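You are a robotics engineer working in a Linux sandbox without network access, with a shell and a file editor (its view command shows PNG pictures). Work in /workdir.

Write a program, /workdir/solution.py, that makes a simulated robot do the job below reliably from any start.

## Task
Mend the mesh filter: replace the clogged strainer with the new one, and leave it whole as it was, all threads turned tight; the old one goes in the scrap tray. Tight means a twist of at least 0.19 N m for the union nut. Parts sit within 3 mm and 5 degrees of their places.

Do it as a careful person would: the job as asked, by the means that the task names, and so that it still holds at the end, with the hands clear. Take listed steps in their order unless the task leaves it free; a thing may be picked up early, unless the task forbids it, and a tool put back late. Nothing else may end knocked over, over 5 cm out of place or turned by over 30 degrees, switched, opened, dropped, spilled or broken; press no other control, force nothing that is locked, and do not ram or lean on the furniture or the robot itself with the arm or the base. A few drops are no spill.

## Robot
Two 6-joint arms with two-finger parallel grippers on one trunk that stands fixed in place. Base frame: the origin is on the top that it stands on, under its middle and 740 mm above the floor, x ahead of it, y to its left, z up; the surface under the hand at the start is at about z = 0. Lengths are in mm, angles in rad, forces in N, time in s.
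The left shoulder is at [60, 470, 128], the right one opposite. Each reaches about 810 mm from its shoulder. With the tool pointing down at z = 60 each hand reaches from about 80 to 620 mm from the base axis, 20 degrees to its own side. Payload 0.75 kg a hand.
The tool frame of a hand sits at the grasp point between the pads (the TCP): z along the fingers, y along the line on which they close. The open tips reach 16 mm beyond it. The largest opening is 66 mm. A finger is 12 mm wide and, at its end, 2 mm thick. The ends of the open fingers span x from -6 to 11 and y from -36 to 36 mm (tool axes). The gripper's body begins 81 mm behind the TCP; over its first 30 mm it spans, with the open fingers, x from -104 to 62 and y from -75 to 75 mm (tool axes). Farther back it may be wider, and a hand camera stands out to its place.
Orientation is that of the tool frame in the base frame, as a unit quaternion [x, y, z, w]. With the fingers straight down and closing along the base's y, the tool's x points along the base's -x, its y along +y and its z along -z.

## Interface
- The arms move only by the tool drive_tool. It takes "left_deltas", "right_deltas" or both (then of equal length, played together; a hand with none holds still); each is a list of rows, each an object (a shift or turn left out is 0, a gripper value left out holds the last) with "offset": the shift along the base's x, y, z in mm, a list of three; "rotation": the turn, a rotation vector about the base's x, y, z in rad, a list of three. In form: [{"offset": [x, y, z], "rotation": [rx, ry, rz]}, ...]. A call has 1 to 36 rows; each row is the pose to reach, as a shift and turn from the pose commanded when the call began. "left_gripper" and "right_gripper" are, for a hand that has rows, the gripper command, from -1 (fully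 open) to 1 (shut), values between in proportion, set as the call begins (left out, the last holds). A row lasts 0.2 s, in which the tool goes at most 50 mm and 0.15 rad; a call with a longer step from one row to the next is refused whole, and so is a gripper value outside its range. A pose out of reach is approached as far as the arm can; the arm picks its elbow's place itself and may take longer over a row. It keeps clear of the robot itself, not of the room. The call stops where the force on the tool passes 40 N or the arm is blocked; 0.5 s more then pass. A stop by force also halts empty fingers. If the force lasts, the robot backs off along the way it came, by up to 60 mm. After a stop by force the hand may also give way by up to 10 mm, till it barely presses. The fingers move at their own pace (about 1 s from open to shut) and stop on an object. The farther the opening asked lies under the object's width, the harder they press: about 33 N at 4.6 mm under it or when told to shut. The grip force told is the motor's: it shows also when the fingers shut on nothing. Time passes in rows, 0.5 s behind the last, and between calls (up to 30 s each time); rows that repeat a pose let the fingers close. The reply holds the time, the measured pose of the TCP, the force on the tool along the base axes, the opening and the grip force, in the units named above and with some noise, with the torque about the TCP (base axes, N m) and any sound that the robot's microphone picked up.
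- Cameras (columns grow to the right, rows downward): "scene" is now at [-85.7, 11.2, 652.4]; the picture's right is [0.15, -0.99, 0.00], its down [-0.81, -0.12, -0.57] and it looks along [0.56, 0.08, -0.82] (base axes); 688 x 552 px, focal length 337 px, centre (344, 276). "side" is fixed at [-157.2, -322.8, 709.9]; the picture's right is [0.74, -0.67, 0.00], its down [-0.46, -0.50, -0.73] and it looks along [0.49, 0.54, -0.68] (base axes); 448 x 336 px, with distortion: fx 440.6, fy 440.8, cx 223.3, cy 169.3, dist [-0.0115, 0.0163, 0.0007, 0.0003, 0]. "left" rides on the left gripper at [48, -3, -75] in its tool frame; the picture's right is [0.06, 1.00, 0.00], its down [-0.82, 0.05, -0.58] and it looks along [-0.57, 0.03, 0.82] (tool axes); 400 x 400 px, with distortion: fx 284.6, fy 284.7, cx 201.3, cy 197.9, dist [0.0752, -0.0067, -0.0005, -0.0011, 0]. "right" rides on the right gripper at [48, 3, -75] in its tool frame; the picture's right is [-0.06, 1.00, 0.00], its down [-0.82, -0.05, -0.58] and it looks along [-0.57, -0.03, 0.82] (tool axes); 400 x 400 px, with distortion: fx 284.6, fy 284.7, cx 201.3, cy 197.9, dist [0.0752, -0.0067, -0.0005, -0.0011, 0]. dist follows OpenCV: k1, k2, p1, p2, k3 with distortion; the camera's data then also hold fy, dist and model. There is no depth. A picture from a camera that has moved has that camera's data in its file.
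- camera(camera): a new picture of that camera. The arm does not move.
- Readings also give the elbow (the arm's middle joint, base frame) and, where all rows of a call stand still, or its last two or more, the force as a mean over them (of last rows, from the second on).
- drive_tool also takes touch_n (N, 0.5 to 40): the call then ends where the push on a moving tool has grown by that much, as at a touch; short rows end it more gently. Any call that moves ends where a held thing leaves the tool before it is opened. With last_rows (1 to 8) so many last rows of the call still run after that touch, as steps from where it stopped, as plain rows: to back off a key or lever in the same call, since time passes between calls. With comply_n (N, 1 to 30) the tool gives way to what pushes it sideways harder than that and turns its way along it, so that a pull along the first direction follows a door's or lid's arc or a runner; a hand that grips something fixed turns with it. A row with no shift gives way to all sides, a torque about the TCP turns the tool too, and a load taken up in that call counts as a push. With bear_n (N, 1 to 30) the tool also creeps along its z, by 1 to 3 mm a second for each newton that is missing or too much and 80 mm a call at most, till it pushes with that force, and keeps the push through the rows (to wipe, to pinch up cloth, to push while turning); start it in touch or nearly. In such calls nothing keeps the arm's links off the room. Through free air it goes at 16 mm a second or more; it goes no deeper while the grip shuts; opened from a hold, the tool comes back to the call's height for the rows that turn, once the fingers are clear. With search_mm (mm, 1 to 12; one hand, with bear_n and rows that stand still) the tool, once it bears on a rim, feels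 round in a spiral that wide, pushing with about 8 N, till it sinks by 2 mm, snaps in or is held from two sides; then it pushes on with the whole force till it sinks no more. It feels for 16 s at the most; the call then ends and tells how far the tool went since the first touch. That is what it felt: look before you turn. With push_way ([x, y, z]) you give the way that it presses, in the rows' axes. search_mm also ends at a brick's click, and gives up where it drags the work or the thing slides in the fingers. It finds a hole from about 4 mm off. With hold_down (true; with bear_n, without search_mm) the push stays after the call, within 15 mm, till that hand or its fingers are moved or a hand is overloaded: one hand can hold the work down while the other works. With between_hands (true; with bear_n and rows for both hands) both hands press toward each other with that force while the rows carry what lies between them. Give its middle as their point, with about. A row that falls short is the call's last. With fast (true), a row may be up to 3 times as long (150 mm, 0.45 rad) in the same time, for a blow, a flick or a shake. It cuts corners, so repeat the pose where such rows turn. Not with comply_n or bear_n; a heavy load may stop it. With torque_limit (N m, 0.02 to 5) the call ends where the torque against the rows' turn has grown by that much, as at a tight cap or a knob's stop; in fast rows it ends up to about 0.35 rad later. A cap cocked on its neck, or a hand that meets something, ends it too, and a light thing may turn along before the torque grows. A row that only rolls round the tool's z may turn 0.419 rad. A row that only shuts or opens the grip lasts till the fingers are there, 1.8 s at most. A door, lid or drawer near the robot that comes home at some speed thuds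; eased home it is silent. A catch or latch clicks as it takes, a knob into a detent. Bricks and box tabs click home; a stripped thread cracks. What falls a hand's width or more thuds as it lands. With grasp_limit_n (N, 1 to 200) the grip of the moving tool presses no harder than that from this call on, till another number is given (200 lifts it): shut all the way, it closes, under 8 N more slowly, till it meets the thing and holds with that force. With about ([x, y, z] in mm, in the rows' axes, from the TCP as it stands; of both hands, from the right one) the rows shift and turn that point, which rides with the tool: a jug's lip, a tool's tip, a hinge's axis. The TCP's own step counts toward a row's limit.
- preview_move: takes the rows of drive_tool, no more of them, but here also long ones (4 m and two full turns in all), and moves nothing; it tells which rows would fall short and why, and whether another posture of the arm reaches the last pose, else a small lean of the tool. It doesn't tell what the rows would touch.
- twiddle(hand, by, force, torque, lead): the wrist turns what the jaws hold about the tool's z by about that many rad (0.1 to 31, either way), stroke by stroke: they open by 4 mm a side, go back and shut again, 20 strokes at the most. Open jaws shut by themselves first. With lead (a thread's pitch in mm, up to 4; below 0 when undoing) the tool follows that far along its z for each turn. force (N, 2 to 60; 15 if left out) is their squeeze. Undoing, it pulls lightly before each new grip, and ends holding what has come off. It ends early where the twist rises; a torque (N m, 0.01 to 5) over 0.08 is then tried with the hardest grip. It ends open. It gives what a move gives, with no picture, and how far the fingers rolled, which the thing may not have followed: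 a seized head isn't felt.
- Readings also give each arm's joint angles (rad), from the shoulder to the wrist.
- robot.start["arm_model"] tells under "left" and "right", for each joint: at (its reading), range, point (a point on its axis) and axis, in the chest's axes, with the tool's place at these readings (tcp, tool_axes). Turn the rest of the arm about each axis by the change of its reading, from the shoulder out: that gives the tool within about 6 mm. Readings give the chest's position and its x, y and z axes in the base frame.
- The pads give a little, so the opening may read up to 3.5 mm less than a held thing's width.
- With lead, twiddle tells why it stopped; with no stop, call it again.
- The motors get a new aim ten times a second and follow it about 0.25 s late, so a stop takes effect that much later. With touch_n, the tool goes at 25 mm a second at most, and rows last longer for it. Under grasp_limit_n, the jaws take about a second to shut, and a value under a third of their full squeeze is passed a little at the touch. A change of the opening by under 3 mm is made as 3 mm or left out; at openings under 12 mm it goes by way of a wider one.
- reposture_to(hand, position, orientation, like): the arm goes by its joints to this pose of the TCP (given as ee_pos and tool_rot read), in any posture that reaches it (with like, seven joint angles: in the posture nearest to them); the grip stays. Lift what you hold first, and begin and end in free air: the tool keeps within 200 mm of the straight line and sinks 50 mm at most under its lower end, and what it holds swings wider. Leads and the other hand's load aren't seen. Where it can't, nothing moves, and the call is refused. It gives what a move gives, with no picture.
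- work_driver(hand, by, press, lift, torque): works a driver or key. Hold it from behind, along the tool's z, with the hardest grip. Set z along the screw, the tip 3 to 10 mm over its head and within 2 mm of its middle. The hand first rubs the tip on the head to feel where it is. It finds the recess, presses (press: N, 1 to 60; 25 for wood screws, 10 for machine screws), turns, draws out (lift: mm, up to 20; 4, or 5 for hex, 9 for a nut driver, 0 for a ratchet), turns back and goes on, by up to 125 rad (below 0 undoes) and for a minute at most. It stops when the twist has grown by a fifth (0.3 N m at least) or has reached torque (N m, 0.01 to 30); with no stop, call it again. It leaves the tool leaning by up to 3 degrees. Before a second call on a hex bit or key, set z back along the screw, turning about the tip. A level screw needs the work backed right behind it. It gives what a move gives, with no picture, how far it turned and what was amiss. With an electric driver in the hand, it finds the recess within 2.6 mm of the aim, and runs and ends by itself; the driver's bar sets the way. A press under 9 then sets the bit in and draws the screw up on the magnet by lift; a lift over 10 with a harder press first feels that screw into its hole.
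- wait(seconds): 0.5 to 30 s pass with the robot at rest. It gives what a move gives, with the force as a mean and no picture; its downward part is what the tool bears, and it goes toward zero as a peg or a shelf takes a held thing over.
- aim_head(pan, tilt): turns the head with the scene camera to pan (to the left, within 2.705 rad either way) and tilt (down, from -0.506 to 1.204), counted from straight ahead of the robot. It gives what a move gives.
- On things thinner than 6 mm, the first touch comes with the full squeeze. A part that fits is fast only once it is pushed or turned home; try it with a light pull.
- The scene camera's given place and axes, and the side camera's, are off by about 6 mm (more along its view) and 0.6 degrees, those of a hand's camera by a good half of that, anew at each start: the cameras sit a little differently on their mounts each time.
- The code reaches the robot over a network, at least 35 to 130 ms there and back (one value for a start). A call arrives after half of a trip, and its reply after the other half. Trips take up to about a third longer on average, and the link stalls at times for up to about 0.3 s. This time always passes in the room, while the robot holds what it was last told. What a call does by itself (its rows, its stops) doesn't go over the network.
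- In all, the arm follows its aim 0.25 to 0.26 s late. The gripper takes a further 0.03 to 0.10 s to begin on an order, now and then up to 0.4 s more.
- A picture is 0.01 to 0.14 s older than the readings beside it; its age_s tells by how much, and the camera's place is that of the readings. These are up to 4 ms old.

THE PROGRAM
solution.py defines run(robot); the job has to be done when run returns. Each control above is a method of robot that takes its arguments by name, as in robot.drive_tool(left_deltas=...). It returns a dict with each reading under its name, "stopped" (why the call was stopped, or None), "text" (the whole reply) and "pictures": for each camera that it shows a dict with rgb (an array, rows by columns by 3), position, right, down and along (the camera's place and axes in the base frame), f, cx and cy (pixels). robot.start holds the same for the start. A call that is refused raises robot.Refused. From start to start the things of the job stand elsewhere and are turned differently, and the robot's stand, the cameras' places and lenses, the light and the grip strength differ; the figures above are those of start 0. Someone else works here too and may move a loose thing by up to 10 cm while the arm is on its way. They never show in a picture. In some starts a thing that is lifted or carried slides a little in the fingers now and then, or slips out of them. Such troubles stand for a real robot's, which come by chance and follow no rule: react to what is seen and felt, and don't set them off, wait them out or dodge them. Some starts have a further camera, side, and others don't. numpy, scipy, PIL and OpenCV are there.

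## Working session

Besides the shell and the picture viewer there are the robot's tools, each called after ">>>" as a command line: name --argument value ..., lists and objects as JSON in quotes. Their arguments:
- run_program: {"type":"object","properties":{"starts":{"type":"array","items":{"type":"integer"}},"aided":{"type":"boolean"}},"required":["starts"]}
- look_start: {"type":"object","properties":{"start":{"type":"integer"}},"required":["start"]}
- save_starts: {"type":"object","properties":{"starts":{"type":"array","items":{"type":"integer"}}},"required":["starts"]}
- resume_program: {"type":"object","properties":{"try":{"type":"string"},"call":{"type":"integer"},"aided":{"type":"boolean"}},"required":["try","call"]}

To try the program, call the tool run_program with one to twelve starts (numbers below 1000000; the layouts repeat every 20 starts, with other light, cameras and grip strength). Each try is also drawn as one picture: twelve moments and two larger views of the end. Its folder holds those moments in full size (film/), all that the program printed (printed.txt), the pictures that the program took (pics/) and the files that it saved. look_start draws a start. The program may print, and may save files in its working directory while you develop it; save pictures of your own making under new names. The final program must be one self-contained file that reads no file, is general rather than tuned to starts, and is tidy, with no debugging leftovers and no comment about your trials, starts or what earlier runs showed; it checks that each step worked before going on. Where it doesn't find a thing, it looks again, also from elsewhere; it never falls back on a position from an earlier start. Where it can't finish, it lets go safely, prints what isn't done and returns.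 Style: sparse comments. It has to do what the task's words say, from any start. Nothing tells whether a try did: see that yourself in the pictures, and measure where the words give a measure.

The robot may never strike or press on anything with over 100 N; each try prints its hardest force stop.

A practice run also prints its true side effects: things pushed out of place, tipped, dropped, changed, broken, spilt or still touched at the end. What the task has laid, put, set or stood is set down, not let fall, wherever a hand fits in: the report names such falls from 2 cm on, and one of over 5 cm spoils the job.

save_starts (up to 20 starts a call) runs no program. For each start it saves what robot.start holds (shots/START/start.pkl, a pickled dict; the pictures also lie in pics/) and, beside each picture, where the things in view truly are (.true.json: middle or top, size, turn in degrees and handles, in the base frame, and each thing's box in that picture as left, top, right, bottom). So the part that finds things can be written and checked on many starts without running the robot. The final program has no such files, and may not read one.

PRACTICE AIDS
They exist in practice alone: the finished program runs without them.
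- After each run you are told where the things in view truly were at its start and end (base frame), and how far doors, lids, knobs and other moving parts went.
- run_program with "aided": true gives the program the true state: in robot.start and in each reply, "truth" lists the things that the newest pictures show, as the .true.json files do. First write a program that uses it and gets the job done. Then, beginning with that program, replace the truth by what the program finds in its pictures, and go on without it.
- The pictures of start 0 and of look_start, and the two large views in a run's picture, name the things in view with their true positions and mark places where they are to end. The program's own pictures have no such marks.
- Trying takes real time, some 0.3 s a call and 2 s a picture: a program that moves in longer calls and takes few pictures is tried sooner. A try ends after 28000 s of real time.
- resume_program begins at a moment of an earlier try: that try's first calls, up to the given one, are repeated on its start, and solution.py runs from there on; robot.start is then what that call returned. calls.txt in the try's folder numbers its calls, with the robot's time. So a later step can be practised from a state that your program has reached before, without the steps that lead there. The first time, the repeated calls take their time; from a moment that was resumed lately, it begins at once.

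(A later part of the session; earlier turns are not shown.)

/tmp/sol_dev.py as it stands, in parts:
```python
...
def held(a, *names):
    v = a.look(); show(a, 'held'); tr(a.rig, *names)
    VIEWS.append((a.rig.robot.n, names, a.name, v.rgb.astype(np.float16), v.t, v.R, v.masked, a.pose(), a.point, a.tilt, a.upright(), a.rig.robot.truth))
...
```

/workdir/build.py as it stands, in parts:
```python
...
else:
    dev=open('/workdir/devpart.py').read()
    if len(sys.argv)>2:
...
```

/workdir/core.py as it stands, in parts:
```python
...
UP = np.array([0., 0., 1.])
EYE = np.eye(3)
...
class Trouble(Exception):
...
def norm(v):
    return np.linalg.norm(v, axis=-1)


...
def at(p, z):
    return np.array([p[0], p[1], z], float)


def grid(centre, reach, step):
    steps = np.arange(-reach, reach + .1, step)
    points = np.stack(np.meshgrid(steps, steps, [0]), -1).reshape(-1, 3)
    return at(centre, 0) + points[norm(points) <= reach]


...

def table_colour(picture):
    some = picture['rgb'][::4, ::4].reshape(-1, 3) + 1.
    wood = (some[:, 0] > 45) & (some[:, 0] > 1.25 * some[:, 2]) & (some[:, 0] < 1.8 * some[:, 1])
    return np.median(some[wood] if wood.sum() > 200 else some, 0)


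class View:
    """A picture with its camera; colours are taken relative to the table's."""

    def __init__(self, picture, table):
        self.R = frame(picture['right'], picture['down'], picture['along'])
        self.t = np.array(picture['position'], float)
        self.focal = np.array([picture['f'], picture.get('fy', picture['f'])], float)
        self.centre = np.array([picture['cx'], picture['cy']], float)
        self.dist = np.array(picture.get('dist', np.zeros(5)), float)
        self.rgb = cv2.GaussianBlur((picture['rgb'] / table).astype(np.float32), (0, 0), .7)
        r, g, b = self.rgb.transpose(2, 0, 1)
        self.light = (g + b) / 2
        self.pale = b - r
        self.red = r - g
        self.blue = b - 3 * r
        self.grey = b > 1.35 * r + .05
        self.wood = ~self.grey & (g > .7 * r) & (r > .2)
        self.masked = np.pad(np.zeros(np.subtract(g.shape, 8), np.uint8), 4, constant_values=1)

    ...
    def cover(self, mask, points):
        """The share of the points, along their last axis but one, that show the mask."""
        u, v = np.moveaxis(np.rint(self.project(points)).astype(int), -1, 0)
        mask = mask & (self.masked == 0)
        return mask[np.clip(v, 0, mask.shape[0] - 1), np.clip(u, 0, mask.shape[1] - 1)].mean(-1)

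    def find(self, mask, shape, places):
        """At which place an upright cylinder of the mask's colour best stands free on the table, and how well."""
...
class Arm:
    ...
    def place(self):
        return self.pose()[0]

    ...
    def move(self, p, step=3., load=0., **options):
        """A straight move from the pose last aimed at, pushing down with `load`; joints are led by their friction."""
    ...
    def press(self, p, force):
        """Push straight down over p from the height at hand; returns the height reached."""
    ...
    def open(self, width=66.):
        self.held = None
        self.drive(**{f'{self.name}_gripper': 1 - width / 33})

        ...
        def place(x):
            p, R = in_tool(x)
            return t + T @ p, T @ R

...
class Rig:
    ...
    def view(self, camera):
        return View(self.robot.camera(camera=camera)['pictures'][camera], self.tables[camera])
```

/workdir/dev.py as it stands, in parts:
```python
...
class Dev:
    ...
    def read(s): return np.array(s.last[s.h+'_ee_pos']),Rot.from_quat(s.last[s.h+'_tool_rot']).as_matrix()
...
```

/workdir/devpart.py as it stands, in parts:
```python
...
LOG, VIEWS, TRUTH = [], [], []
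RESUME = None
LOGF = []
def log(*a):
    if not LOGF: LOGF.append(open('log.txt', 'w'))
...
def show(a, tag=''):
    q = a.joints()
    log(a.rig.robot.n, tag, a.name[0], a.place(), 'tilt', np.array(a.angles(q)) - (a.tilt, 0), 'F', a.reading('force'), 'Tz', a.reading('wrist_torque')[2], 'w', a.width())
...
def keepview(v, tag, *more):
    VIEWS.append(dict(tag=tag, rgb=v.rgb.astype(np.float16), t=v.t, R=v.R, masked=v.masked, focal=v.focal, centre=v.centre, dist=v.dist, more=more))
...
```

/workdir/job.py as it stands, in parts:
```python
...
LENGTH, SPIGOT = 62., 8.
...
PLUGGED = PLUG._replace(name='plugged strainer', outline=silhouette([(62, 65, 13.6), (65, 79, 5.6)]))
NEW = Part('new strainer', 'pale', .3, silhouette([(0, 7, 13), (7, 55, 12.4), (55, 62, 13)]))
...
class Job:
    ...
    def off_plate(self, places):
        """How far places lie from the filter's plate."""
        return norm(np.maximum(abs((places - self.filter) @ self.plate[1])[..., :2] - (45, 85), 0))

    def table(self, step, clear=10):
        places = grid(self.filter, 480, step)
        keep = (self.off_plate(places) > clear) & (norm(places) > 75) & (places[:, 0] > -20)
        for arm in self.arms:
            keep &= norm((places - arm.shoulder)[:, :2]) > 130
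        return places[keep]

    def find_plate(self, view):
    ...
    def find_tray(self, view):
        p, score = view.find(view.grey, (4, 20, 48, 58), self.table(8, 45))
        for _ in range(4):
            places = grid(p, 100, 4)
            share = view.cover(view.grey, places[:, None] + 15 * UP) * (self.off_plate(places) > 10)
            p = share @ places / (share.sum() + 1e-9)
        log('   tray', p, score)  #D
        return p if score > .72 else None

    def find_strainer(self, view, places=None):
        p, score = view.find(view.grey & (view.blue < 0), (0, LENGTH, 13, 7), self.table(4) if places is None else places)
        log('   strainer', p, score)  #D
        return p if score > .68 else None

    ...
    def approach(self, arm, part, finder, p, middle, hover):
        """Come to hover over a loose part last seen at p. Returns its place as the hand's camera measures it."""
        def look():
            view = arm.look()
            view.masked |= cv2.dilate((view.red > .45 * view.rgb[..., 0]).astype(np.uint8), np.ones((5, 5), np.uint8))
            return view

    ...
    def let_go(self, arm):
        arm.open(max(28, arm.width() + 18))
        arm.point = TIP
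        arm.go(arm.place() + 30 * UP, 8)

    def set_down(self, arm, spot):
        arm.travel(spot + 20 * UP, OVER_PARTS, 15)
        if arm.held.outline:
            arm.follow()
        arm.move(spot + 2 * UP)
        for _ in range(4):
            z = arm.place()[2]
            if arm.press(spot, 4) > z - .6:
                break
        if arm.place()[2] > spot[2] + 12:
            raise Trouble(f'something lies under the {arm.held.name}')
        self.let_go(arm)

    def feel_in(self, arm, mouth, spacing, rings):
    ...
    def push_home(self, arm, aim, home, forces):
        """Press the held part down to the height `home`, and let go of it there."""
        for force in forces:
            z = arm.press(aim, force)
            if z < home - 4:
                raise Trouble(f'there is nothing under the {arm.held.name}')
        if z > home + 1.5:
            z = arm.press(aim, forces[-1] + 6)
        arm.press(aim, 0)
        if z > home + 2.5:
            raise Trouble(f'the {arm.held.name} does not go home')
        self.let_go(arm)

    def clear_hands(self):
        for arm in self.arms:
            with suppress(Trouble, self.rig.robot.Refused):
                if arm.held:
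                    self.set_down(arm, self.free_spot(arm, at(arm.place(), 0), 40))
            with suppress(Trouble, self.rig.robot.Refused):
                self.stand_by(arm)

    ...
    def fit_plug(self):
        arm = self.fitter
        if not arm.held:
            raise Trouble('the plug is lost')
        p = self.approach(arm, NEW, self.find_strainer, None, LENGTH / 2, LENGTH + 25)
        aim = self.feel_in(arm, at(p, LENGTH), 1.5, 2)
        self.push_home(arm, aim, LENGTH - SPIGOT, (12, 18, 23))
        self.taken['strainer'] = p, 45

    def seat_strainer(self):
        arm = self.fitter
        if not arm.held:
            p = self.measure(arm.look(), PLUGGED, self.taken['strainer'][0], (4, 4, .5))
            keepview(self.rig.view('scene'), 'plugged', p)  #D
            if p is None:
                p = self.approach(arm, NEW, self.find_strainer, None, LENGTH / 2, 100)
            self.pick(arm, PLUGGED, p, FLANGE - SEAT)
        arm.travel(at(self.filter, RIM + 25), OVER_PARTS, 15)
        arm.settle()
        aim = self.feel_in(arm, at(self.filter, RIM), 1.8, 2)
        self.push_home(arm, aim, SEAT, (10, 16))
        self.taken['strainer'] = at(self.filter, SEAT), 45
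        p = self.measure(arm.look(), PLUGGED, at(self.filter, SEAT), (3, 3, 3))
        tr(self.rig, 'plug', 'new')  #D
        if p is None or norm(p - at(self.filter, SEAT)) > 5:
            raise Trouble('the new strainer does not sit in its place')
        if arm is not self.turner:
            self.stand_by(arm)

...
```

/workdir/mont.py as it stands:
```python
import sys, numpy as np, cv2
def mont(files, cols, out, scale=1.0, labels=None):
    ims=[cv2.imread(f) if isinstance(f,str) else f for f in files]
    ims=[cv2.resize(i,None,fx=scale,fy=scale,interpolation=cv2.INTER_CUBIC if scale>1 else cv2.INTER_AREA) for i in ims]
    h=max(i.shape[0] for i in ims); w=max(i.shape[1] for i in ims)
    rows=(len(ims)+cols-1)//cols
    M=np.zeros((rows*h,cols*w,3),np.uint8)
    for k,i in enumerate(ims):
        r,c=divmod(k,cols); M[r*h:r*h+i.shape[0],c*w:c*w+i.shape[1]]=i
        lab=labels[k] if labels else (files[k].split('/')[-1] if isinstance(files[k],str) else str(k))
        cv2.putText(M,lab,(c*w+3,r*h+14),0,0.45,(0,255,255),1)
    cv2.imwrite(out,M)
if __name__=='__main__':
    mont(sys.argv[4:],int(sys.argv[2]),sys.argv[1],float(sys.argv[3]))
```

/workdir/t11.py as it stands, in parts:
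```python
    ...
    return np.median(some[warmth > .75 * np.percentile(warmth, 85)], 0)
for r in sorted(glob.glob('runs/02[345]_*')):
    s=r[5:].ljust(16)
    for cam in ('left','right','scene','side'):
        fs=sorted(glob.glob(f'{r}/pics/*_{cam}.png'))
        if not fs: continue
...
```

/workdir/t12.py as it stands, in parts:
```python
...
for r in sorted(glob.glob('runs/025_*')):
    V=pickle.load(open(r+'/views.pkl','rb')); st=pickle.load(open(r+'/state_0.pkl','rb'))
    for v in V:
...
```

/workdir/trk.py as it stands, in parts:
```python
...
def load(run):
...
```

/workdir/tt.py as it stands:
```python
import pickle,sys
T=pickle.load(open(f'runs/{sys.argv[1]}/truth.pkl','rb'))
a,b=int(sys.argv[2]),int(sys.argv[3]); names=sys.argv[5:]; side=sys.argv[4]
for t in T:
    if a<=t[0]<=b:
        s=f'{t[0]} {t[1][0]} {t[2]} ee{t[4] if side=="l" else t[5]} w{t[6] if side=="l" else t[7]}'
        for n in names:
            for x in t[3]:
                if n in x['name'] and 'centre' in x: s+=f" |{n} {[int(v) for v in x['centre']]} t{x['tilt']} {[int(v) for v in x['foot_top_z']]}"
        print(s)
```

```bash
cd /workdir && python3 - <<'EOF'
import re
s=open('core.py').read()
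old=s[s.index('def table_colour'):s.index('class View')]
new='''def table_colour(picture):
    some = picture['rgb'][::4, ::4].reshape(-1, 3) + 1.
    some = some[(some[:, 0] > 45) & (some[:, 0] < 2.4 * some[:, 1])]
    warmth = some[:, 0] / some[:, 2]
    return np.median(some[warmth > .75 * np.percentile(warmth, 85)], 0)


'''
open('core.py','w').write(s.replace(old,new))
EOF
cat > off.py <<'EOF'
"""offline helpers"""
import json,glob,pickle,os,sys
src=open('/workdir/core.py').read()+open('/workdir/job.py').read()
exec(''.join(l for l in src.splitlines(True) if not l.rstrip().endswith('#D')))
np.set_printoptions(precision=1,suppress=True,linewidth=200)
LAY=json.load(open('/workdir/layouts.json'))
def pic(f):
    d=json.load(open(f[:-4]+'.json')); d['rgb']=cv2.imread(f)[:,:,::-1]
    return d
class A: pass
def fakejob(n):
    j=Job.__new__(Job); L=LAY[str(n%20)]
    j.arms=[A(),A()]; j.arms[0].shoulder=np.array([60,470,128.]); j.arms[1].shoulder=np.array([60,-470,128.])
    j.filter=at(L['F'],0); j.plate=(j.filter,EYE); j.taken={}
    return j,L
EOF
cat runs/025_start204/pics/007_scene.json; echo; cat > t13.py <<'EOF'
exec(open('off.py').read())
res={}
for r in sorted(glob.glob('runs/02[345]_*')):
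    n=int(r.split('start')[1]); j,L=fakejob(n)
    for cam in ('scene','side'):
        fs=sorted(glob.glob(f'{r}/pics/*_{cam}.png'))
        if not fs: continue
        tab=table_colour(pic(fs[0])); v=View(pic(fs[1] if cam=='scene' else fs[0]),tab)
        if cam=='scene': j.plate=j.find_plate(v); j.filter=j.plate[0]
        p0,score=v.find(v.grey,(4,20,48,58),j.table(8,45)); s=f'{r[5:]:16} {n%20:2} {cam:5} sc {score:.2f}'
        for z in (15,30):
            p=p0
            for _ in range(4):
                places=grid(p,100,4); share=v.cover(v.grey,places[:,None]+z*UP)*(j.off_plate(places)>10); p=share@places/(share.sum()+1e-9)
            s+=f' z{z} {(p-at(L["T"],0))[:2]}'
        print(s,'plate',(j.filter-at(L['F'],0))[:2])
EOF
python3 t13.py
```

```text
{"position": [-86.1, 23.9, 655.5], "right": [0.3069, -0.9518, 0.0], "down": [-0.7599, -0.245, -0.6021], "along": [0.5731, 0.1848, -0.7984], "f": 303.1, "cx": 344.0, "cy": 276.0, "age_s": 0.032}
023_start100      0 scene sc 1.00 z15 [14.7  7.4] z30 [5.6 0.8] plate [ 5.2 -1.3]
023_start100      0 side  sc 1.00 z15 [20.5 18.1] z30 [10.6  5.4] plate [ 5.2 -1.3]
023_start101      1 scene sc 1.00 z15 [1.6 5.2] z30 [-6.  1.] plate [-3.5  2.1]
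023_start101      1 side  sc 1.00 z15 [4.1 6. ] z30 [-3.7 -4.4] plate [-3.5  2.1]
023_start102      2 scene sc 1.00 z15 [9.7 9.8] z30 [-0.4  3.8] plate [-2.6  3.4]
023_start102      2 side  sc 1.00 z15 [-0.3 -2.3] z30 [4.3 2.4] plate [-2.6  3.4]
023_start104      4 scene sc 1.00 z15 [5.9 7.9] z30 [-2.3  3.9] plate [-1.4  5.7]
023_start104      4 side  sc 1.00 z15 [-7.7  7.1] z30 [ 0.2 -4.1] plate [-1.4  5.7]
023_start105      5 scene sc 1.00 z15 [ 4.2 -1.2] z30 [-1.5 -4.2] plate [ 3.9 -6.2]
023_start105      5 side  sc 0.67 z15 [-9.8 13.8] z30 [-16.3  -1.8] plate [ 3.9 -6.2]
023_start106      6 scene sc 1.00 z15 [22.  -3.9] z30 [13.8 -8. ] plate [16.6 -7.8]
023_start106      6 side  sc 1.00 z15 [ 11.  -11.2] z30 [-3.6 -1. ] plate [16.6 -7.8]
023_start107      7 scene sc 1.00 z15 [5.7 2.3] z30 [-0.2 -3.2] plate [ 2.3 -1.2]
023_start107      7 side  sc 1.00 z15 [4.  8.5] z30 [-9.2 17.1] plate [ 2.3 -1.2]
023_start109      9 scene sc 1.00 z15 [6.4 2.6] z30 [-0.9  0. ] plate [ 0.6 -2.8]
023_start109      9 side  sc 1.00 z15 [ 9.9 -3.2] z30 [3.5 7.1] plate [ 0.6 -2.8]
023_start111     11 scene sc 1.00 z15 [14.9 22.9] z30 [ 7.2 15.6] plate [10.2  8.9]
023_start111     11 side  sc 1.00 z15 [ 3.9 17.2] z30 [-2.   6.2] plate [10.2  8.9]
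023_start112     12 scene sc 1.00 z15 [ 5.1 12.2] z30 [-3.   5.9] plate [-0.6 11.2]
023_start112     12 side  sc 1.00 z15 [11.3 13.4] z30 [-2.4 -7.8] plate [-0.6 11.2]
023_start117     17 scene sc 1.00 z15 [3.8 7.1] z30 [-2.   3.6] plate [-1.8  4.4]
023_start117     17 side  sc 1.00 z15 [ 1.4 18.7] z30 [-2.4  7.9] plate [-1.8  4.4]
023_start118     18 scene sc 1.00 z15 [12.4  2.5] z30 [ 0.4 -4.6] plate [ 7.  -0.2]
023_start118     18 side  sc 1.00 z15 [  6.5 -17.5] z30 [-0.4 -4.1] plate [ 7.  -0.2]
024_start142930  10 scene sc 1.00 z15 [15.4 -6.2] z30 [  4.7 -10. ] plate [  7.  -10.1]
024_start142930  10 side  sc 1.00 z15 [  0.6 -10.6] z30 [-0.3 -2.1] plate [  7.  -10.1]
024_start261836  16 scene sc 1.00 z15 [5.8 1.4] z30 [-1.2 -0.4] plate [ 1.2 -1.8]
024_start261836  16 side  sc 0.83 z15 [29.3 -9.5] z30 [19.9  4.7] plate [ 1.2 -1.8]
024_start26587    7 scene sc 1.00 z15 [13.  10.4] z30 [7.5 4. ] plate [8.4 4.3]
024_start26587    7 side  sc 1.00 z15 [ 7.1 -4.4] z30 [-0.9 -1.6] plate [8.4 4.3]
024_start318703   3 scene sc 1.00 z15 [15.7  0.8] z30 [ 9.3 -2.2] plate [10.1 -6.7]
024_start318703   3 side  sc 1.00 z15 [10.6 -9.9] z30 [ 6.3 -1.7] plate [10.1 -6.7]
024_start470562   2 scene sc 1.00 z15 [6.5 5. ] z30 [-3.9 -1.3] plate [-0.   3.5]
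024_start470562   2 side  sc 0.58 z15 [ -90.1 -450.1] z30 [ -96.7 -437.6] plate [-0.   3.5]
024_start48213   13 scene sc 1.00 z15 [12.5  9.7] z30 [3.6 5.9] plate [2.9 4.6]
024_start48213   13 side  sc 1.00 z15 [13.9 -6.1] z30 [-0.7  4.5] plate [2.9 4.6]
024_start55019   19 scene sc 1.00 z15 [24.9  7.2] z30 [16.4  3.5] plate [9.8 6.7]
024_start55019   19 side  sc 0.67 z15 [-171.2 -384.2] z30 [-176.5 -383.9] plate [9.8 6.7]
024_start604124   4 scene sc 1.00 z15 [2.4 6.7] z30 [-6.1  1.7] plate [-3.   5.1]
024_start604124   4 side  sc 1.00 z15 [ 9.5 -4.2] z30 [-0.2 -0.6] plate [-3.   5.1]
024_start730414  14 scene sc 1.00 z15 [3.4 3.1] z30 [-1.5 -1. ] plate [-0.5 -0.4]
024_start730414  14 side  sc 1.00 z15 [15.2 17.1] z30 [4.3 1.6] plate [-0.5 -0.4]
024_start877728   8 scene sc 1.00 z15 [ 8.5 -0.9] z30 [ 1.4 -4.1] plate [ 2.9 -2.6]
024_start877728   8 side  sc 1.00 z15 [ 9.8 14.8] z30 [-7.5  5.1] plate [ 2.9 -2.6]
024_start9915    15 scene sc 1.00 z15 [-5.6  7.6] z30 [-11.5   4.7] plate [-12.3   4.7]
024_start9915    15 side  sc 0.83 z15 [-14.3  16.3] z30 [-28.7   4.6] plate [-12.3   4.7]
024_start993451  11 scene sc 1.00 z15 [11.3  1. ] z30 [ 4.1 -5.9] plate [ 7.5 -4.3]
024_start993451  11 side  sc 1.00 z15 [18.4 -8. ] z30 [ 5.9 -3.5] plate [ 7.5 -4.3]
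025_start142930  10 scene sc 1.00 z15 [15.3 -6.3] z30 [ 4.7 -9.9] plate [  7.  -10.1]
025_start142930  10 side  sc 1.00 z15 [  0.6 -10.6] z30 [-0.2 -2.1] plate [  7.  -10.1]
025_start200      0 scene sc 1.00 z15 [18.2  2.1] z30 [ 9.3 -3.9] plate [  8.4 -10.4]
025_start200      0 side  sc 1.00 z15 [10.2  6. ] z30 [ 0.2 -7.7] plate [  8.4 -10.4]
025_start201      1 scene sc 1.00 z15 [12.3 -1.1] z30 [ 3.8 -5.7] plate [ 5.8 -2.7]
025_start201      1 side  sc 0.88 z15 [21.3 -8.8] z30 [11.1  1.9] plate [ 5.8 -2.7]
025_start202      2 scene sc 1.00 z15 [29.5  7.8] z30 [17.7  1.7] plate [17.8 -0.4]
025_start202      2 side  sc 1.00 z15 [12.5 15.9] z30 [1.1 3. ] plate [17.8 -0.4]
025_start204      4 scene sc 1.00 z15 [11.  17.3] z30 [ 2.3 12.3] plate [ 4.7 11.6]
025_start204      4 side  sc 1.00 z15 [18.9 -1.3] z30 [6.5 3.2] plate [ 4.7 11.6]
025_start206      6 scene sc 1.00 z15 [16. -0.] z30 [ 7.2 -3.6] plate [ 9.5 -5. ]
025_start206      6 side  sc 1.00 z15 [18.9 20.8] z30 [6.3 4.1] plate [ 9.5 -5. ]
025_start208      8 scene sc 1.00 z15 [13.1  2.7] z30 [ 5.2 -0.8] plate [5.9 0.1]
025_start208      8 side  sc 1.00 z15 [-0.6 -1.2] z30 [-3.4  6.6] plate [5.9 0.1]
025_start211     11 scene sc 1.00 z15 [9.2 8.2] z30 [2.  0.6] plate [ 6.2 -2.9]
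025_start211     11 side  sc 0.71 z15 [  4.5 -31.1] z30 [ -4.4 -25.4] plate [ 6.2 -2.9]
025_start218     18 scene sc 1.00 z15 [19.2  5.6] z30 [ 7.2 -0.9] plate [ 5.8 -1.6]
025_start218     18 side  sc 1.00 z15 [10.4 -9.2] z30 [5.5 1.9] plate [ 5.8 -1.6]
025_start26587    7 scene sc 1.00 z15 [13.  10.4] z30 [7.5 4.1] plate [8.4 4.3]
025_start26587    7 side  sc 1.00 z15 [ 7.1 -4.4] z30 [-0.9 -1.6] plate [8.4 4.3]
025_start318703   3 scene sc 1.00 z15 [15.7  0.9] z30 [ 9.3 -2.2] plate [10.1 -6.6]
025_start318703   3 side  sc 1.00 z15 [ 10.5 -10.1] z30 [ 6.3 -1.6] plate [10.1 -6.6]
025_start993451  11 scene sc 1.00 z15 [11.3  1.1] z30 [ 4.1 -5.8] plate [ 7.5 -4.3]
025_start993451  11 side  sc 1.00 z15 [18.4 -8. ] z30 [ 5.9 -3.5] plate [ 7.5 -4.3]
```

```bash
cd /workdir && for r in runs/025_*; do echo "== $r"; sed -n '/===== plug the/,/===== put the bowl/p' $r/log.txt | grep -E "true|press 23|press 29|press 16" | cut -c1-170; done
```

```text
== runs/025_start142930
161 press 23 r [ 409.61 -293.08   51.17] tilt [-0.01  0.01] F [ 5.   1.7 26.7] Tz -0.06 w 12.6
195 press 16 r [335.55 -62.06  49.45] tilt [0. 0.] F [ 4.6  5.2 20.5] Tz 0.03 w 12.6
      true new strainer [330.0, -50.0, 81.0] yaw 132.0 tilt 0 [50.0, 112.0]
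      true swirl plug [330.0, -50.0, 117.0] yaw -90.0 tilt 0 [104.0, 129.0]
== runs/025_start200
162 press 23 r [ 324.04 -161.01   53.46] tilt [-0. -0.] F [ 3.3  4.9 30.6] Tz -0.01 w 12.6
194 press 16 r [337.99 -12.01  49.56] tilt [ 0. -0.] F [ 3.4  5.8 19.6] Tz -0.05 w 12.6
      true new strainer [330.0, 0.0, 81.0] yaw -32.0 tilt 0 [50.0, 112.0]
      true swirl plug [330.0, -1.0, 117.0] yaw -89.0 tilt 0 [104.0, 129.0]
== runs/025_start201
162 press 23 r [ 196.4  -185.33   52.73] tilt [-0.  0.] F [ 3.3  4.1 27.1] Tz -0.03 w 12.6
197 press 16 r [ 284.97 -103.     48.65] tilt [0.01 0.01] F [ 3.9  5.8 27.8] Tz 0.02 w 12.6
      true new strainer [280.0, -100.0, 81.0] yaw 141.0 tilt 0 [50.0, 112.0]
      true swirl plug [279.0, -100.0, 117.0] yaw -89.0 tilt 0 [104.0, 129.0]
== runs/025_start202
164 press 23 r [ 277.89 -161.52   53.82] tilt [-0. -0.] F [ 2.7  5.1 30.2] Tz -0.03 w 12.7
191 press 16 r [346.88  -2.14  49.21] tilt [-0. -0.] F [ 0.6  0.6 19. ] Tz 0.02 w 12.7
      true new strainer [330.0, 0.0, 81.0] yaw 104.0 tilt 0 [50.0, 112.0]
      true swirl plug [330.0, 0.0, 117.0] yaw -89.0 tilt 0 [104.0, 129.0]
== runs/025_start204
== runs/025_start206
165 press 23 r [ 187.35 -140.93   54.15] tilt [-0.   -0.02] F [ 0.8  5.8 29.4] Tz -0.01 w 12.4
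199 press 16 r [339.72 -57.13  50.08] tilt [-0.   -0.01] F [-2.9 -2.4 16.1] Tz 0.02 w 12.4
      true new strainer [330.0, -50.0, 81.0] yaw 169.0 tilt 0 [50.0, 112.0]
      true swirl plug [330.0, -50.0, 117.0] yaw -91.0 tilt 0 [104.0, 129.0]
== runs/025_start208
161 press 23 r [ 261.13 -363.44   53.32] tilt [-0.01 -0.02] F [ 3.9  4.5 28.9] Tz 0.02 w 12.5
193 press 16 r [ 286.49 -151.22   49.3 ] tilt [ 0.   -0.01] F [ 3.4  7.1 26.5] Tz 0.01 w 12.5
      true new strainer [280.0, -150.0, 81.0] yaw 43.0 tilt 1 [50.0, 112.0]
      true swirl plug [280.0, -150.0, 117.0] yaw -89.0 tilt 1 [104.0, 129.0]
== runs/025_start211
170 press 23 r [ 417.86 -211.66   52.24] tilt [-0.02  0.  ] F [ 6.1  4.  34.9] Tz 0.0 w 12.5
202 press 16 r [334.31  42.48  48.99] tilt [-0.01 -0.  ] F [ 2.5  4.1 18.4] Tz 0.02 w 12.5
      true new strainer [330.0, 50.0, 81.0] yaw -31.0 tilt 0 [50.0, 112.0]
      true swirl plug [330.0, 50.0, 117.0] yaw -86.0 tilt 3 [104.0, 131.0]
== runs/025_start218
168 press 23 r [317.16 -90.91  53.84] tilt [-0.01 -0.  ] F [ 4.   5.9 30.5] Tz -0.04 w 12.7
201 press 16 r [335.48  45.31  48.75] tilt [-0. -0.] F [ 7.6 14.4 22. ] Tz 0.05 w 12.7
      true new strainer [330.0, 50.0, 81.0] yaw -146.0 tilt 0 [50.0, 112.0]
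      true swirl plug [330.0, 50.0, 117.0] yaw -89.0 tilt 1 [104.0, 130.0]
== runs/025_start26587
164 press 23 r [ 250.6  -245.4    54.24] tilt [-0.    0.01] F [ 3.9  3.6 36.6] Tz -0.01 w 12.7
195 press 16 r [237.22   3.01  50.24] tilt [-0.    0.01] F [-0.5 -3.8 17.9] Tz 0.04 w 12.7
      true new strainer [230.0, 0.0, 81.0] yaw -16.0 tilt 0 [50.0, 112.0]
      true swirl plug [230.0, -1.0, 117.0] yaw -91.0 tilt 0 [104.0, 129.0]
== runs/025_start318703
173 press 23 r [400.97 -94.94  53.02] tilt [-0.01 -0.01] F [ 3.   5.  28.3] Tz 0.02 w 12.6
207 press 16 r [ 290.78 -158.62   48.81] tilt [-0.   -0.01] F [ 2.7  4.7 23. ] Tz -0.01 w 12.6
      true new strainer [280.0, -150.0, 81.0] yaw -12.0 tilt 0 [50.0, 112.0]
      true swirl plug [280.0, -151.0, 117.0] yaw -91.0 tilt 0 [104.0, 129.0]
== runs/025_start993451
169 press 23 r [ 421.17 -211.51   51.52] tilt [-0.02  0.01] F [ 6.   4.3 33.4] Tz -0.06 w 12.6
203 press 16 r [334.4   39.75  48.91] tilt [-0.02 -0.  ] F [-0.5 -0.7 16.7] Tz -0.02 w 12.6
      true new strainer [330.0, 50.0, 81.0] yaw -31.0 tilt 0 [50.0, 112.0]
      true swirl plug [330.0, 50.0, 117.0] yaw -87.0 tilt 3 [104.0, 131.0]
```

```bash
cd /workdir && sed -n '/===== plug the/,/===== put the bowl/p' runs/025_start218/log.txt | cut -c1-170; python3 tt.py 025_start218 160 205 r plug new
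```

```text
===== plug the new strainer call 144 time 260.0 real 362
   strainer [321.82 -89.66   0.  ] 1.0
search new strainer [321.82 -89.66   0.  ]
   strainer [320.82 -83.99   0.  ] 0.83
   outline new strainer [318.42 -88.37  -0.  ] moved [-2.4  -4.37 -0.  ] 73 0.96
   outline new strainer [319.08 -87.98  -0.  ] moved [ 0.66  0.39 -0.  ] 38 0.81
155 follow plug foot [-0.44  0.05  0.17] tilt [0. 0.] 30 0.75 w 12.4
      rehearse [-0.5  -2.4  -0.56]
      rehearse [-0.75 -0.29  0.79]
      rehearse [-0.84  0.15 -0.04]
      rehearse [1.03 0.27 2.52]
164 feel [0. 0. 0.] r [318.68 -88.31  59.89] tilt [ 0. -0.] F [0.7 1.3 7. ] Tz 0.04 w 12.4
165 press 6 r [318.64 -88.2   59.09] tilt [ 0. -0.] F [ 2.5  2.  11.6] Tz -0.02 w 12.4
166 press 12 r [317.64 -90.5   54.96] tilt [-0.01 -0.  ] F [ 1.1  0.9 13.4] Tz -0.01 w 12.4
167 press 18 r [317.29 -90.77  53.95] tilt [-0.01 -0.  ] F [ 4.9  6.9 26.1] Tz -0.02 w 12.7
168 press 23 r [317.16 -90.91  53.84] tilt [-0.01 -0.  ] F [ 4.   5.9 30.5] Tz -0.04 w 12.7
169 press 0 r [319.18 -88.2   53.87] tilt [ 0.01 -0.01] F [0.8 0.6 6.3] Tz -0.04 w 12.7
===== seat the new strainer call 171 time 296.0 real 403
   outline plugged strainer [320.86 -86.27   0.38] moved [1.78 1.7  0.38] 43 0.74
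      rehearse [-0.6  -1.8  -1.07]
      rehearse [-0.11 -0.61 -1.07]
180 touch [320.86 -86.27  67.56] r [320.51 -86.38  67.24] tilt [ 0. -0.] F [-0.6 -0.8  6.2] Tz -0.02 w 18.6
181 pinch r [320.51 -86.29  67.36] tilt [ 0. -0.] F [ 0.  -0.9  8.6] Tz -0.02 w 12.7
189 follow plugged strainer foot [ 0.81 -0.06 -1.22] tilt [0. 0.] 30 0.81 w 12.7
      rehearse [-0.77 -1.9  -4.82]
      rehearse [-1.65 -0.09 -1.55]
      rehearse [-0.68 -0.05  0.46]
      rehearse [0.63 0.45 0.21]
198 feel [0. 0. 0.] r [335.66  46.84  52.41] tilt [0. 0.] F [0.6 2.4 4.3] Tz -0.03 w 12.7
199 press 6 r [335.16  45.5   48.83] tilt [-0.  0.] F [-0.2 -1.6  3. ] Tz -0.02 w 12.7
200 press 10 r [335.26  45.39  48.82] tilt [-0. -0.] F [ 4.   6.9 14.5] Tz -0.02 w 12.7
201 press 16 r [335.48  45.31  48.75] tilt [-0. -0.] F [ 7.6 14.4 22. ] Tz 0.05 w 12.7
202 press 0 r [336.27  47.74  48.86] tilt [0.01 0.  ] F [0.9 1.2 1.9] Tz -0.04 w 12.7
   outline plugged strainer [336.37  46.54  50.01] moved [ 0.55 -1.8   0.01] 51 0.82
      true new strainer [330.0, 50.0, 81.0] yaw -146.0 tilt 0 [50.0, 112.0]
      true swirl plug [330.0, 50.0, 117.0] yaw -89.0 tilt 1 [104.0, 130.0]
===== put the bowl back call 207 time 344.6 real 453
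160 d 282.0 ee[313.8, -94.9, 101.0] w12.4 |plug [312, -87, 86] t0 [74, 99] |new [314, -85, 31] t0 [0, 62]
161 d 283.6 ee[317.0, -95.2, 92.5] w12.4 |plug [315, -87, 78] t0 [65, 91] |new [314, -85, 31] t0 [0, 62]
162 d 284.8 ee[313.3, -95.6, 99.8] w12.4 |plug [311, -87, 85] t0 [73, 98] |new [314, -85, 31] t0 [0, 62]
163 d 286.3 ee[315.3, -95.2, 90.0] w12.4 |plug [313, -87, 75] t0 [63, 88] |new [314, -85, 31] t0 [0, 62]
164 d 287.5 ee[315.9, -95.4, 87.4] w12.4 |plug [314, -87, 73] t0 [60, 85] |new [314, -85, 31] t0 [0, 62]
165 d 288.5 ee[315.8, -95.3, 86.6] w12.4 |plug [314, -87, 72] t0 [60, 85] |new [314, -86, 31] t1 [0, 62]
166 d 289.7 ee[315.0, -97.3, 82.6] w12.4 |plug [313, -89, 68] t0 [55, 81] |new [314, -87, 32] t3 [0, 64]
167 d 290.9 ee[314.7, -97.6, 81.6] w12.7 |plug [313, -88, 67] t2 [54, 80] |new [314, -87, 31] t2 [0, 63]
168 d 291.8 ee[314.6, -97.7, 81.5] w12.7 |plug [312, -88, 67] t2 [54, 80] |new [313, -87, 31] t2 [0, 63]
169 d 293.0 ee[316.3, -95.3, 81.4] w12.7 |plug [314, -86, 67] t3 [54, 81] |new [316, -85, 31] t2 [0, 63]
170 d 294.4 ee[316.8, -95.1, 81.6] w30.6 |plug [316, -84, 67] t1 [54, 80] |new [316, -84, 31] t0 [0, 62]
171 d 296.0 ee[316.6, -94.5, 109.8] w30.6 |plug [316, -84, 67] t1 [54, 80] |new [316, -84, 31] t0 [0, 62]
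172 c None eeNone wNone |plug [316, -84, 67] t1 [54, 80] |new [316, -84, 31] t0 [0, 62]
173 c None eeNone wNone |plug [316, -84, 67] t1 [54, 80] |new [316, -84, 31] t0 [0, 62]
174 d 297.0 ee[316.4, -94.2, 110.7] w25.5 |plug [316, -84, 67] t1 [54, 80] |new [316, -84, 31] t0 [0, 62]
175 d 298.1 ee[317.4, -92.1, 98.1] w25.5 |plug [316, -84, 67] t1 [54, 80] |new [316, -84, 31] t0 [0, 62]
176 d 299.5 ee[318.0, -92.5, 87.2] w25.5 |plug [316, -84, 67] t1 [54, 80] |new [316, -84, 31] t0 [0, 62]
177 d 300.5 ee[315.3, -94.5, 93.9] w25.5 |plug [316, -84, 67] t1 [54, 80] |new [316, -84, 31] t0 [0, 62]
178 d 302.1 ee[317.5, -93.7, 87.2] w25.5 |plug [316, -84, 67] t1 [54, 80] |new [316, -84, 31] t0 [0, 62]
179 d 302.9 ee[317.7, -93.6, 86.8] w18.6 |plug [316, -84, 67] t1 [54, 80] |new [316, -84, 31] t0 [0, 62]
180 d 303.9 ee[317.1, -94.4, 80.9] w18.6 |plug [316, -84, 67] t1 [54, 79] |new [316, -84, 31] t0 [0, 62]
181 d 304.8 ee[317.1, -94.3, 81.0] w12.7 |plug [316, -84, 67] t1 [54, 79] |new [316, -84, 31] t0 [0, 62]
182 d 306.8 ee[316.8, -94.7, 95.4] w12.7 |plug [316, -85, 81] t1 [68, 94] |new [316, -84, 45] t0 [14, 76]
183 d 309.4 ee[316.7, -94.2, 222.1] w12.7 |plug [316, -85, 208] t1 [195, 220] |new [316, -85, 172] t0 [141, 203]
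184 d 312.2 ee[330.9, 40.9, 224.3] w12.7 |plug [329, 51, 210] t1 [197, 223] |new [329, 51, 174] t0 [143, 206]
185 d 314.1 ee[332.4, 42.6, 162.2] w12.7 |plug [331, 53, 148] t1 [135, 161] |new [331, 54, 113] t0 [82, 144]
186 d 316.6 ee[330.9, 41.1, 159.9] w12.7 |plug [329, 51, 146] t0 [133, 158] |new [329, 52, 110] t0 [79, 141]
187 d 319.2 ee[332.1, 41.5, 164.2] w12.7 |plug [330, 52, 150] t1 [137, 163] |new [330, 52, 115] t0 [83, 146]
188 d 320.5 ee[331.5, 42.0, 156.5] w12.7 |plug [329, 53, 143] t1 [130, 155] |new [330, 53, 107] t0 [76, 138]
189 c None eeNone wNone |plug [329, 53, 143] t1 [130, 155] |new [330, 53, 107] t0 [76, 138]
190 d 321.5 ee[331.4, 41.0, 155.0] w12.7 |plug [329, 51, 141] t1 [128, 154] |new [330, 52, 105] t0 [74, 137]
191 d 323.1 ee[331.9, 40.9, 147.8] w12.7 |plug [330, 51, 134] t2 [121, 147] |new [330, 52, 98] t1 [67, 129]
192 d 324.1 ee[330.8, 38.1, 149.9] w12.7 |plug [329, 48, 136] t1 [123, 149] |new [329, 49, 100] t0 [69, 131]
193 d 325.8 ee[332.7, 39.0, 144.5] w12.7 |plug [331, 50, 130] t2 [117, 143] |new [331, 51, 95] t1 [64, 126]
194 d 326.8 ee[328.7, 38.4, 149.6] w12.7 |plug [327, 49, 136] t1 [123, 148] |new [327, 49, 100] t0 [69, 131]
195 d 328.4 ee[331.7, 39.1, 142.5] w12.7 |plug [329, 50, 129] t2 [116, 142] |new [330, 51, 93] t1 [62, 124]
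196 d 329.6 ee[328.6, 38.8, 149.4] w12.7 |plug [326, 49, 135] t1 [123, 148] |new [327, 50, 100] t0 [69, 131]
197 d 331.1 ee[330.7, 38.8, 142.8] w12.7 |plug [329, 49, 129] t1 [116, 142] |new [329, 50, 93] t1 [62, 124]
198 d 332.3 ee[331.5, 38.0, 134.5] w12.7 |plug [329, 49, 121] t1 [108, 133] |new [329, 49, 85] t0 [54, 116]
199 d 333.5 ee[331.2, 37.3, 131.0] w12.7 |plug [329, 48, 117] t1 [104, 130] |new [329, 49, 81] t2 [50, 113]
200 d 334.7 ee[331.3, 37.2, 131.0] w12.7 |plug [329, 48, 117] t1 [104, 130] |new [329, 49, 81] t1 [50, 113]
201 d 335.9 ee[331.3, 37.0, 130.9] w12.7 |plug [329, 48, 117] t1 [104, 130] |new [329, 49, 81] t1 [50, 113]
202 d 337.2 ee[331.8, 38.6, 130.9] w12.7 |plug [330, 49, 117] t2 [104, 130] |new [330, 50, 81] t1 [50, 112]
203 d 338.2 ee[331.8, 38.5, 130.8] w30.6 |plug [330, 50, 117] t1 [104, 130] |new [330, 50, 81] t0 [50, 112]
204 d 339.8 ee[331.6, 38.1, 159.3] w30.6 |plug [330, 50, 117] t1 [104, 130] |new [330, 50, 81] t0 [50, 112]
205 c None eeNone wNone |plug [330, 50, 117] t1 [104, 130] |new [330, 50, 81] t0 [50, 112]
```

```bash
cd /workdir && cat > t14.py <<'EOF'
exec(open('off.py').read())
def mkview(d):
    v=View.__new__(View)
    for k in ('t','R','masked','focal','centre','dist'): setattr(v,k,d[k])
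    v.rgb=d['rgb'].astype(np.float32); r,g,b=v.rgb.transpose(2,0,1)
    v.light=(g+b)/2; v.pale=b-r; v.red=r-g; v.blue=b-3*r; v.grey=b>1.35*r+.05; v.wood=~v.grey&(g>.7*r)&(r>.2)
    return v
from mont import mont
ims=[];lab=[]
for r in sorted(glob.glob('runs/025_*')):
    n=int(r.split('start')[1]); j,L=fakejob(n)
    for d in pickle.load(open(r+'/views.pkl','rb')):
        if d['tag']=='plugged':
            v=mkview(d); p,sc=v.find(v.grey&(v.blue<0),(0,LENGTH,13,7),j.table(4))
            print(r,p,round(sc,2),d['more'])
            ims.append(np.clip(v.rgb*(120,85,55),0,255).astype(np.uint8)[:,:,::-1].copy()); lab.append(r[14:])
mont(ims[:6],3,'v/a.png',.6,lab)
EOF
python3 t14.py
```

```text
runs/025_start142930 [ 418. -298.    0.] 0.54 (array([ 411.7, -291.8,    0.5]),)
runs/025_start200 [328. 294.   0.] 0.46 (array([ 325.3, -159.7,    0.5]),)
runs/025_start201 [222. 150.   0.] 0.5 (array([ 196.5, -184. ,   -0.2]),)
runs/025_start202 [402.  78.   0.] 0.42 (array([ 279.2, -160.6,    0.4]),)
runs/025_start206 [ 480.7 -124.7    0. ] 0.33 (array([ 187.3, -138.8,    0.5]),)
runs/025_start208 [ 382. -238.    0.] 0.46 (array([ 262.5, -361.9,    0.1]),)
runs/025_start211 [ 432. -210.    0.] 0.42 (array([ 425.8, -205.6,    0.3]),)
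runs/025_start218 [294. -74.   0.] 0.38 (array([320.9, -86.3,   0.4]),)
runs/025_start26587 [ 230. -224.    0.] 0.38 (array([ 250.7, -245.5,    0.7]),)
runs/025_start318703 [384. -86.   0.] 0.42 (array([403.8, -91.4,  -0. ]),)
runs/025_start993451 [ 431.3 -208.7    0. ] 0.42 (array([ 427.9, -206.6,   -0.2]),)
```

View /workdir/v/a.png

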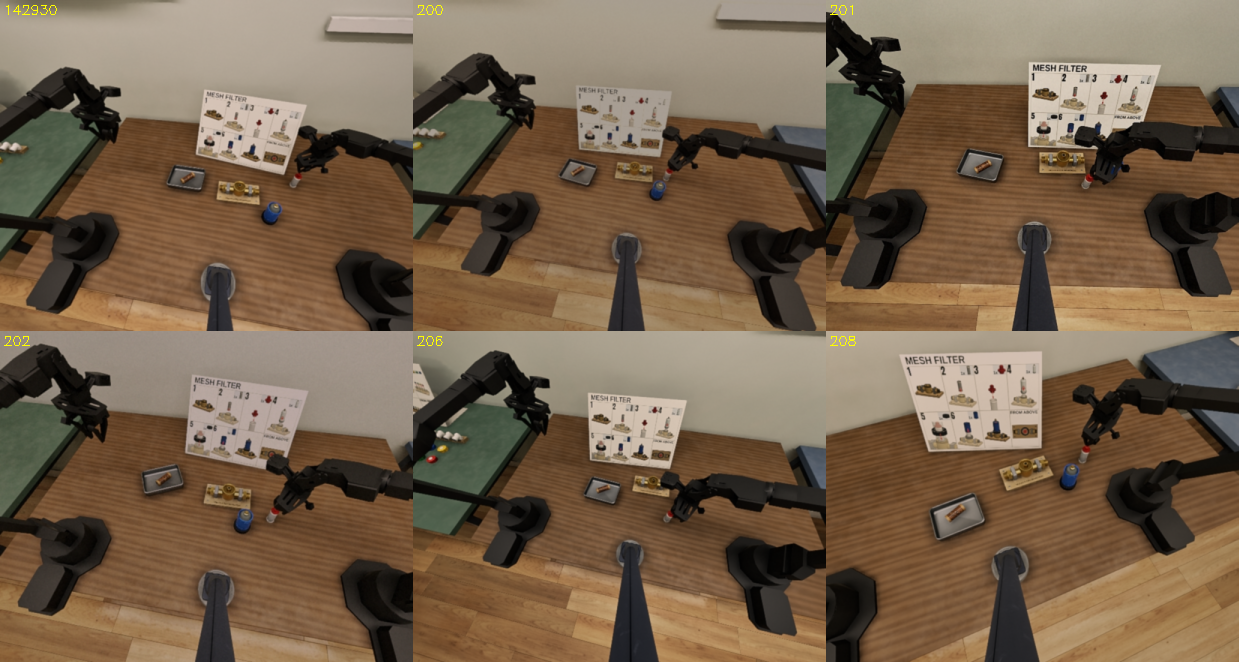

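```bash
cd /workdir && cp core.py core_v4.py && cp job.py job_v4.py && python3 - <<'EOF'
def sub(f,a,b):
    s=open(f).read(); assert s.count(a)==1,(a,s.count(a)); open(f,'w').write(s.replace(a,b))
sub('core.py',"""        self.wood = ~self.grey""","""        self.scarlet = g < .55 * r - .03
        self.wood = ~self.grey""")
sub('job.py',"places[:, None] + 15 * UP) * (self.off_plate","places[:, None] + 30 * UP) * (self.off_plate")
sub('job.py',"""        p, score = view.find(view.grey & (view.blue < 0), (0, LENGTH, 13, 7), self.table(4) if places is None else places)
""","""        mask = view.grey & (view.blue < 0) | view.scarlet
        p, score = view.find(mask, (0, LENGTH, 13, 7), self.table(4) if places is None else places)
""")
sub('job.py',"""            view.masked |= cv2.dilate((view.red > .45 * view.rgb[..., 0]).astype(np.uint8), np.ones((5, 5), np.uint8))
""","""            if arm.held:
                view.masked |= cv2.dilate(view.scarlet.astype(np.uint8), np.ones((5, 5), np.uint8))
""")
sub('job.py',"""        arm.move(spot + 2 * UP)
        for _ in range(4):
            z = arm.place()[2]
            if arm.press(spot, 4) > z - .6:
                break
        if arm.place()[2] > spot[2] + 12:
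            raise Trouble(f'something lies under the {arm.held.name}')
        self.let_go(arm)
""","""        arm.move(spot + 3 * UP)
        for _ in range(3):
            if arm.press(spot, 3) < spot[2] + 1.5:
                break
        if arm.place()[2] > spot[2] + 12:
            arm.move(spot + 45 * UP, 8)
            raise Trouble(f'something lies under the {arm.held.name}')
        arm.move(arm.place() + UP)
        show(arm, 'eased')  #D
        self.let_go(arm)
""")
sub('job.py',"""        for force in forces:
            z = arm.press(aim, force)
            if z < home - 4:
                raise Trouble(f'there is nothing under the {arm.held.name}')
        if z > home + 1.5:
            z = arm.press(aim, forces[-1] + 6)
        arm.press(aim, 0)
""","""        axis, drift = arm.place(), 0
        for force in forces:
            z = arm.press(aim - drift, force)
            drift += np.clip(arm.place() - axis, -2, 2)
            if z < home - 4:
                raise Trouble(f'there is nothing under the {arm.held.name}')
        if z > home + 1.5:
            z = arm.press(aim - drift, forces[-1] + 6)
        arm.press(aim, 0)
""")
sub('job.py',"(12, 18, 23))","(10, 15, 19, 22))")
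sub('job.py',"""            keepview(self.rig.view('scene'), 'plugged', p)  #D
            if p is None:
                p = self.approach(arm, NEW, self.find_strainer, None, LENGTH / 2, 100)
""","""            p = None if FORCED else p  #D
            if p is None:
                p = self.approach(arm, PLUGGED, self.find_strainer, None, LENGTH / 2, 100)
""")
sub('devpart.py',"RESUME = None\n","RESUME = None\nFORCED = False\n")
EOF
cat > t14.py <<'EOF'
exec(open('off.py').read())
def mkview(d):
    v=View.__new__(View)
    for k in ('t','R','masked','focal','centre','dist'): setattr(v,k,d[k])
    v.rgb=d['rgb'].astype(np.float32); r,g,b=v.rgb.transpose(2,0,1)
    v.light=(g+b)/2; v.pale=b-r; v.red=r-g; v.blue=b-3*r; v.grey=b>1.35*r+.05; v.wood=~v.grey&(g>.7*r)&(r>.2); v.scarlet=g<.55*r-.03
    return v
for r in sorted(glob.glob('runs/025_*')):
    n=int(r.split('start')[1]); j,L=fakejob(n)
    for d in pickle.load(open(r+'/views.pkl','rb')):
        if d['tag']=='plugged':
            v=mkview(d); p,sc=v.find(v.grey&(v.blue<0)|v.scarlet,(0,LENGTH,13,7),j.table(4))
            print(r,p,round(sc,2),d['more'])
for r in sorted(glob.glob('runs/02[345]_*')):
    n=int(r.split('start')[1]); j,L=fakejob(n)
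    fs=sorted(glob.glob(f'{r}/pics/*_scene.png')); v=View(pic(fs[1]),table_colour(pic(fs[0])))
    p,sc=v.find(v.grey&(v.blue<0)|v.scarlet,(0,LENGTH,13,7),j.table(4))
    far=j.table(4); far=far[norm(far-p)>40]
    print(r[5:],(p-at(L['N'],0))[:2],round(sc,2),'second',round(v.find(v.grey&(v.blue<0)|v.scarlet,(0,LENGTH,13,7),far)[1],2),end=' ; ')
EOF
python3 t14.py
```

```text
runs/025_start142930 [ 418. -298.    0.] 0.96 (array([ 411.7, -291.8,    0.5]),)
runs/025_start200 [ 330. -162.    0.] 0.5 (array([ 325.3, -159.7,    0.5]),)
runs/025_start201 [222. 150.   0.] 0.5 (array([ 196.5, -184. ,   -0.2]),)
runs/025_start202 [ 278. -160.    0.] 0.67 (array([ 279.2, -160.6,    0.4]),)
runs/025_start206 [ 186. -138.    0.] 0.46 (array([ 187.3, -138.8,    0.5]),)
runs/025_start208 [ 268. -362.    0.] 0.83 (array([ 262.5, -361.9,    0.1]),)
runs/025_start211 [ 432. -210.    0.] 0.83 (array([ 425.8, -205.6,    0.3]),)
runs/025_start218 [322. -82.   0.] 0.58 (array([320.9, -86.3,   0.4]),)
runs/025_start26587 [ 254.  -246.7    0. ] 0.67 (array([ 250.7, -245.5,    0.7]),)
runs/025_start318703 [412. -90.   0.] 0.79 (array([403.8, -91.4,  -0. ]),)
runs/025_start993451 [ 431.3 -208.7    0. ] 0.83 (array([ 427.9, -206.6,   -0.2]),)
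023_start100 [ 5. -3.] 1.0 second 0.46 ; 023_start101 [-1.  0.] 1.0 second 0.33 ; 023_start102 [-5.  2.] 0.96 second 0.5 ; 023_start104 [-1.  5.] 1.0 second 0.42 ; 023_start105 [  4. -11.] 1.0 second 0.33 ; 023_start106 [ 17. -10.] 1.0 second 0.33 ; 023_start107 [ 6.3 -4.3] 1.0 second 0.33 ; 023_start109 [ 3. -6.] 1.0 second 0.33 ; 023_start111 [14.  6.] 1.0 second 0.42 ; 023_start112 [-4. 11.] 1.0 second 0.33 ; 023_start117 [-2.  4.] 0.88 second 0.38 ; 023_start118 [10. -1.] 1.0 second 0.46 ; 024_start142930 [ 11. -14.] 1.0 second 0.29 ; 024_start261836 [ 3.3 -4.3] 0.96 second 0.42 ; 024_start26587 [9. 3.] 0.92 second 0.42 ; 024_start318703 [18. -9.] 1.0 second 0.38 ; 024_start470562 [1. 4.] 1.0 second 0.33 ; 024_start48213 [1.7 2.7] 0.96 second 0.38 ; 024_start55019 [9. 7.] 1.0 second 0.29 ; 024_start604124 [-5.  5.] 0.96 second 0.33 ; 024_start730414 [-1. -2.] 0.96 second 0.46 ; 024_start877728 [ 3. -2.] 0.96 second 0.42 ; 024_start9915 [-14.   4.] 1.0 second 0.46 ; 024_start993451 [10. -6.] 1.0 second 0.46 ; 025_start142930 [ 11. -14.] 1.0 second 0.29 ; 025_start200 [  8.3 -12.3] 1.0 second 0.33 ; 025_start201 [ 5. -4.] 0.96 second 0.42 ; 025_start202 [18.3 -2.7] 1.0 second 0.29 ; 025_start204 [9. 9.] 1.0 second 0.42 ; 025_start206 [10.3 -6.7] 1.0 second 0.33 ; 025_start208 [7. 0.] 1.0 second 0.46 ; 025_start211 [10. -6.] 1.0 second 0.25 ; 025_start218 [ 6. -3.] 0.96 second 0.33 ; 025_start26587 [9. 3.] 0.92 second 0.42 ; 025_start318703 [18. -9.] 1.0 second 0.38 ; 025_start993451 [10. -6.] 1.0 second 0.46 ; 
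```

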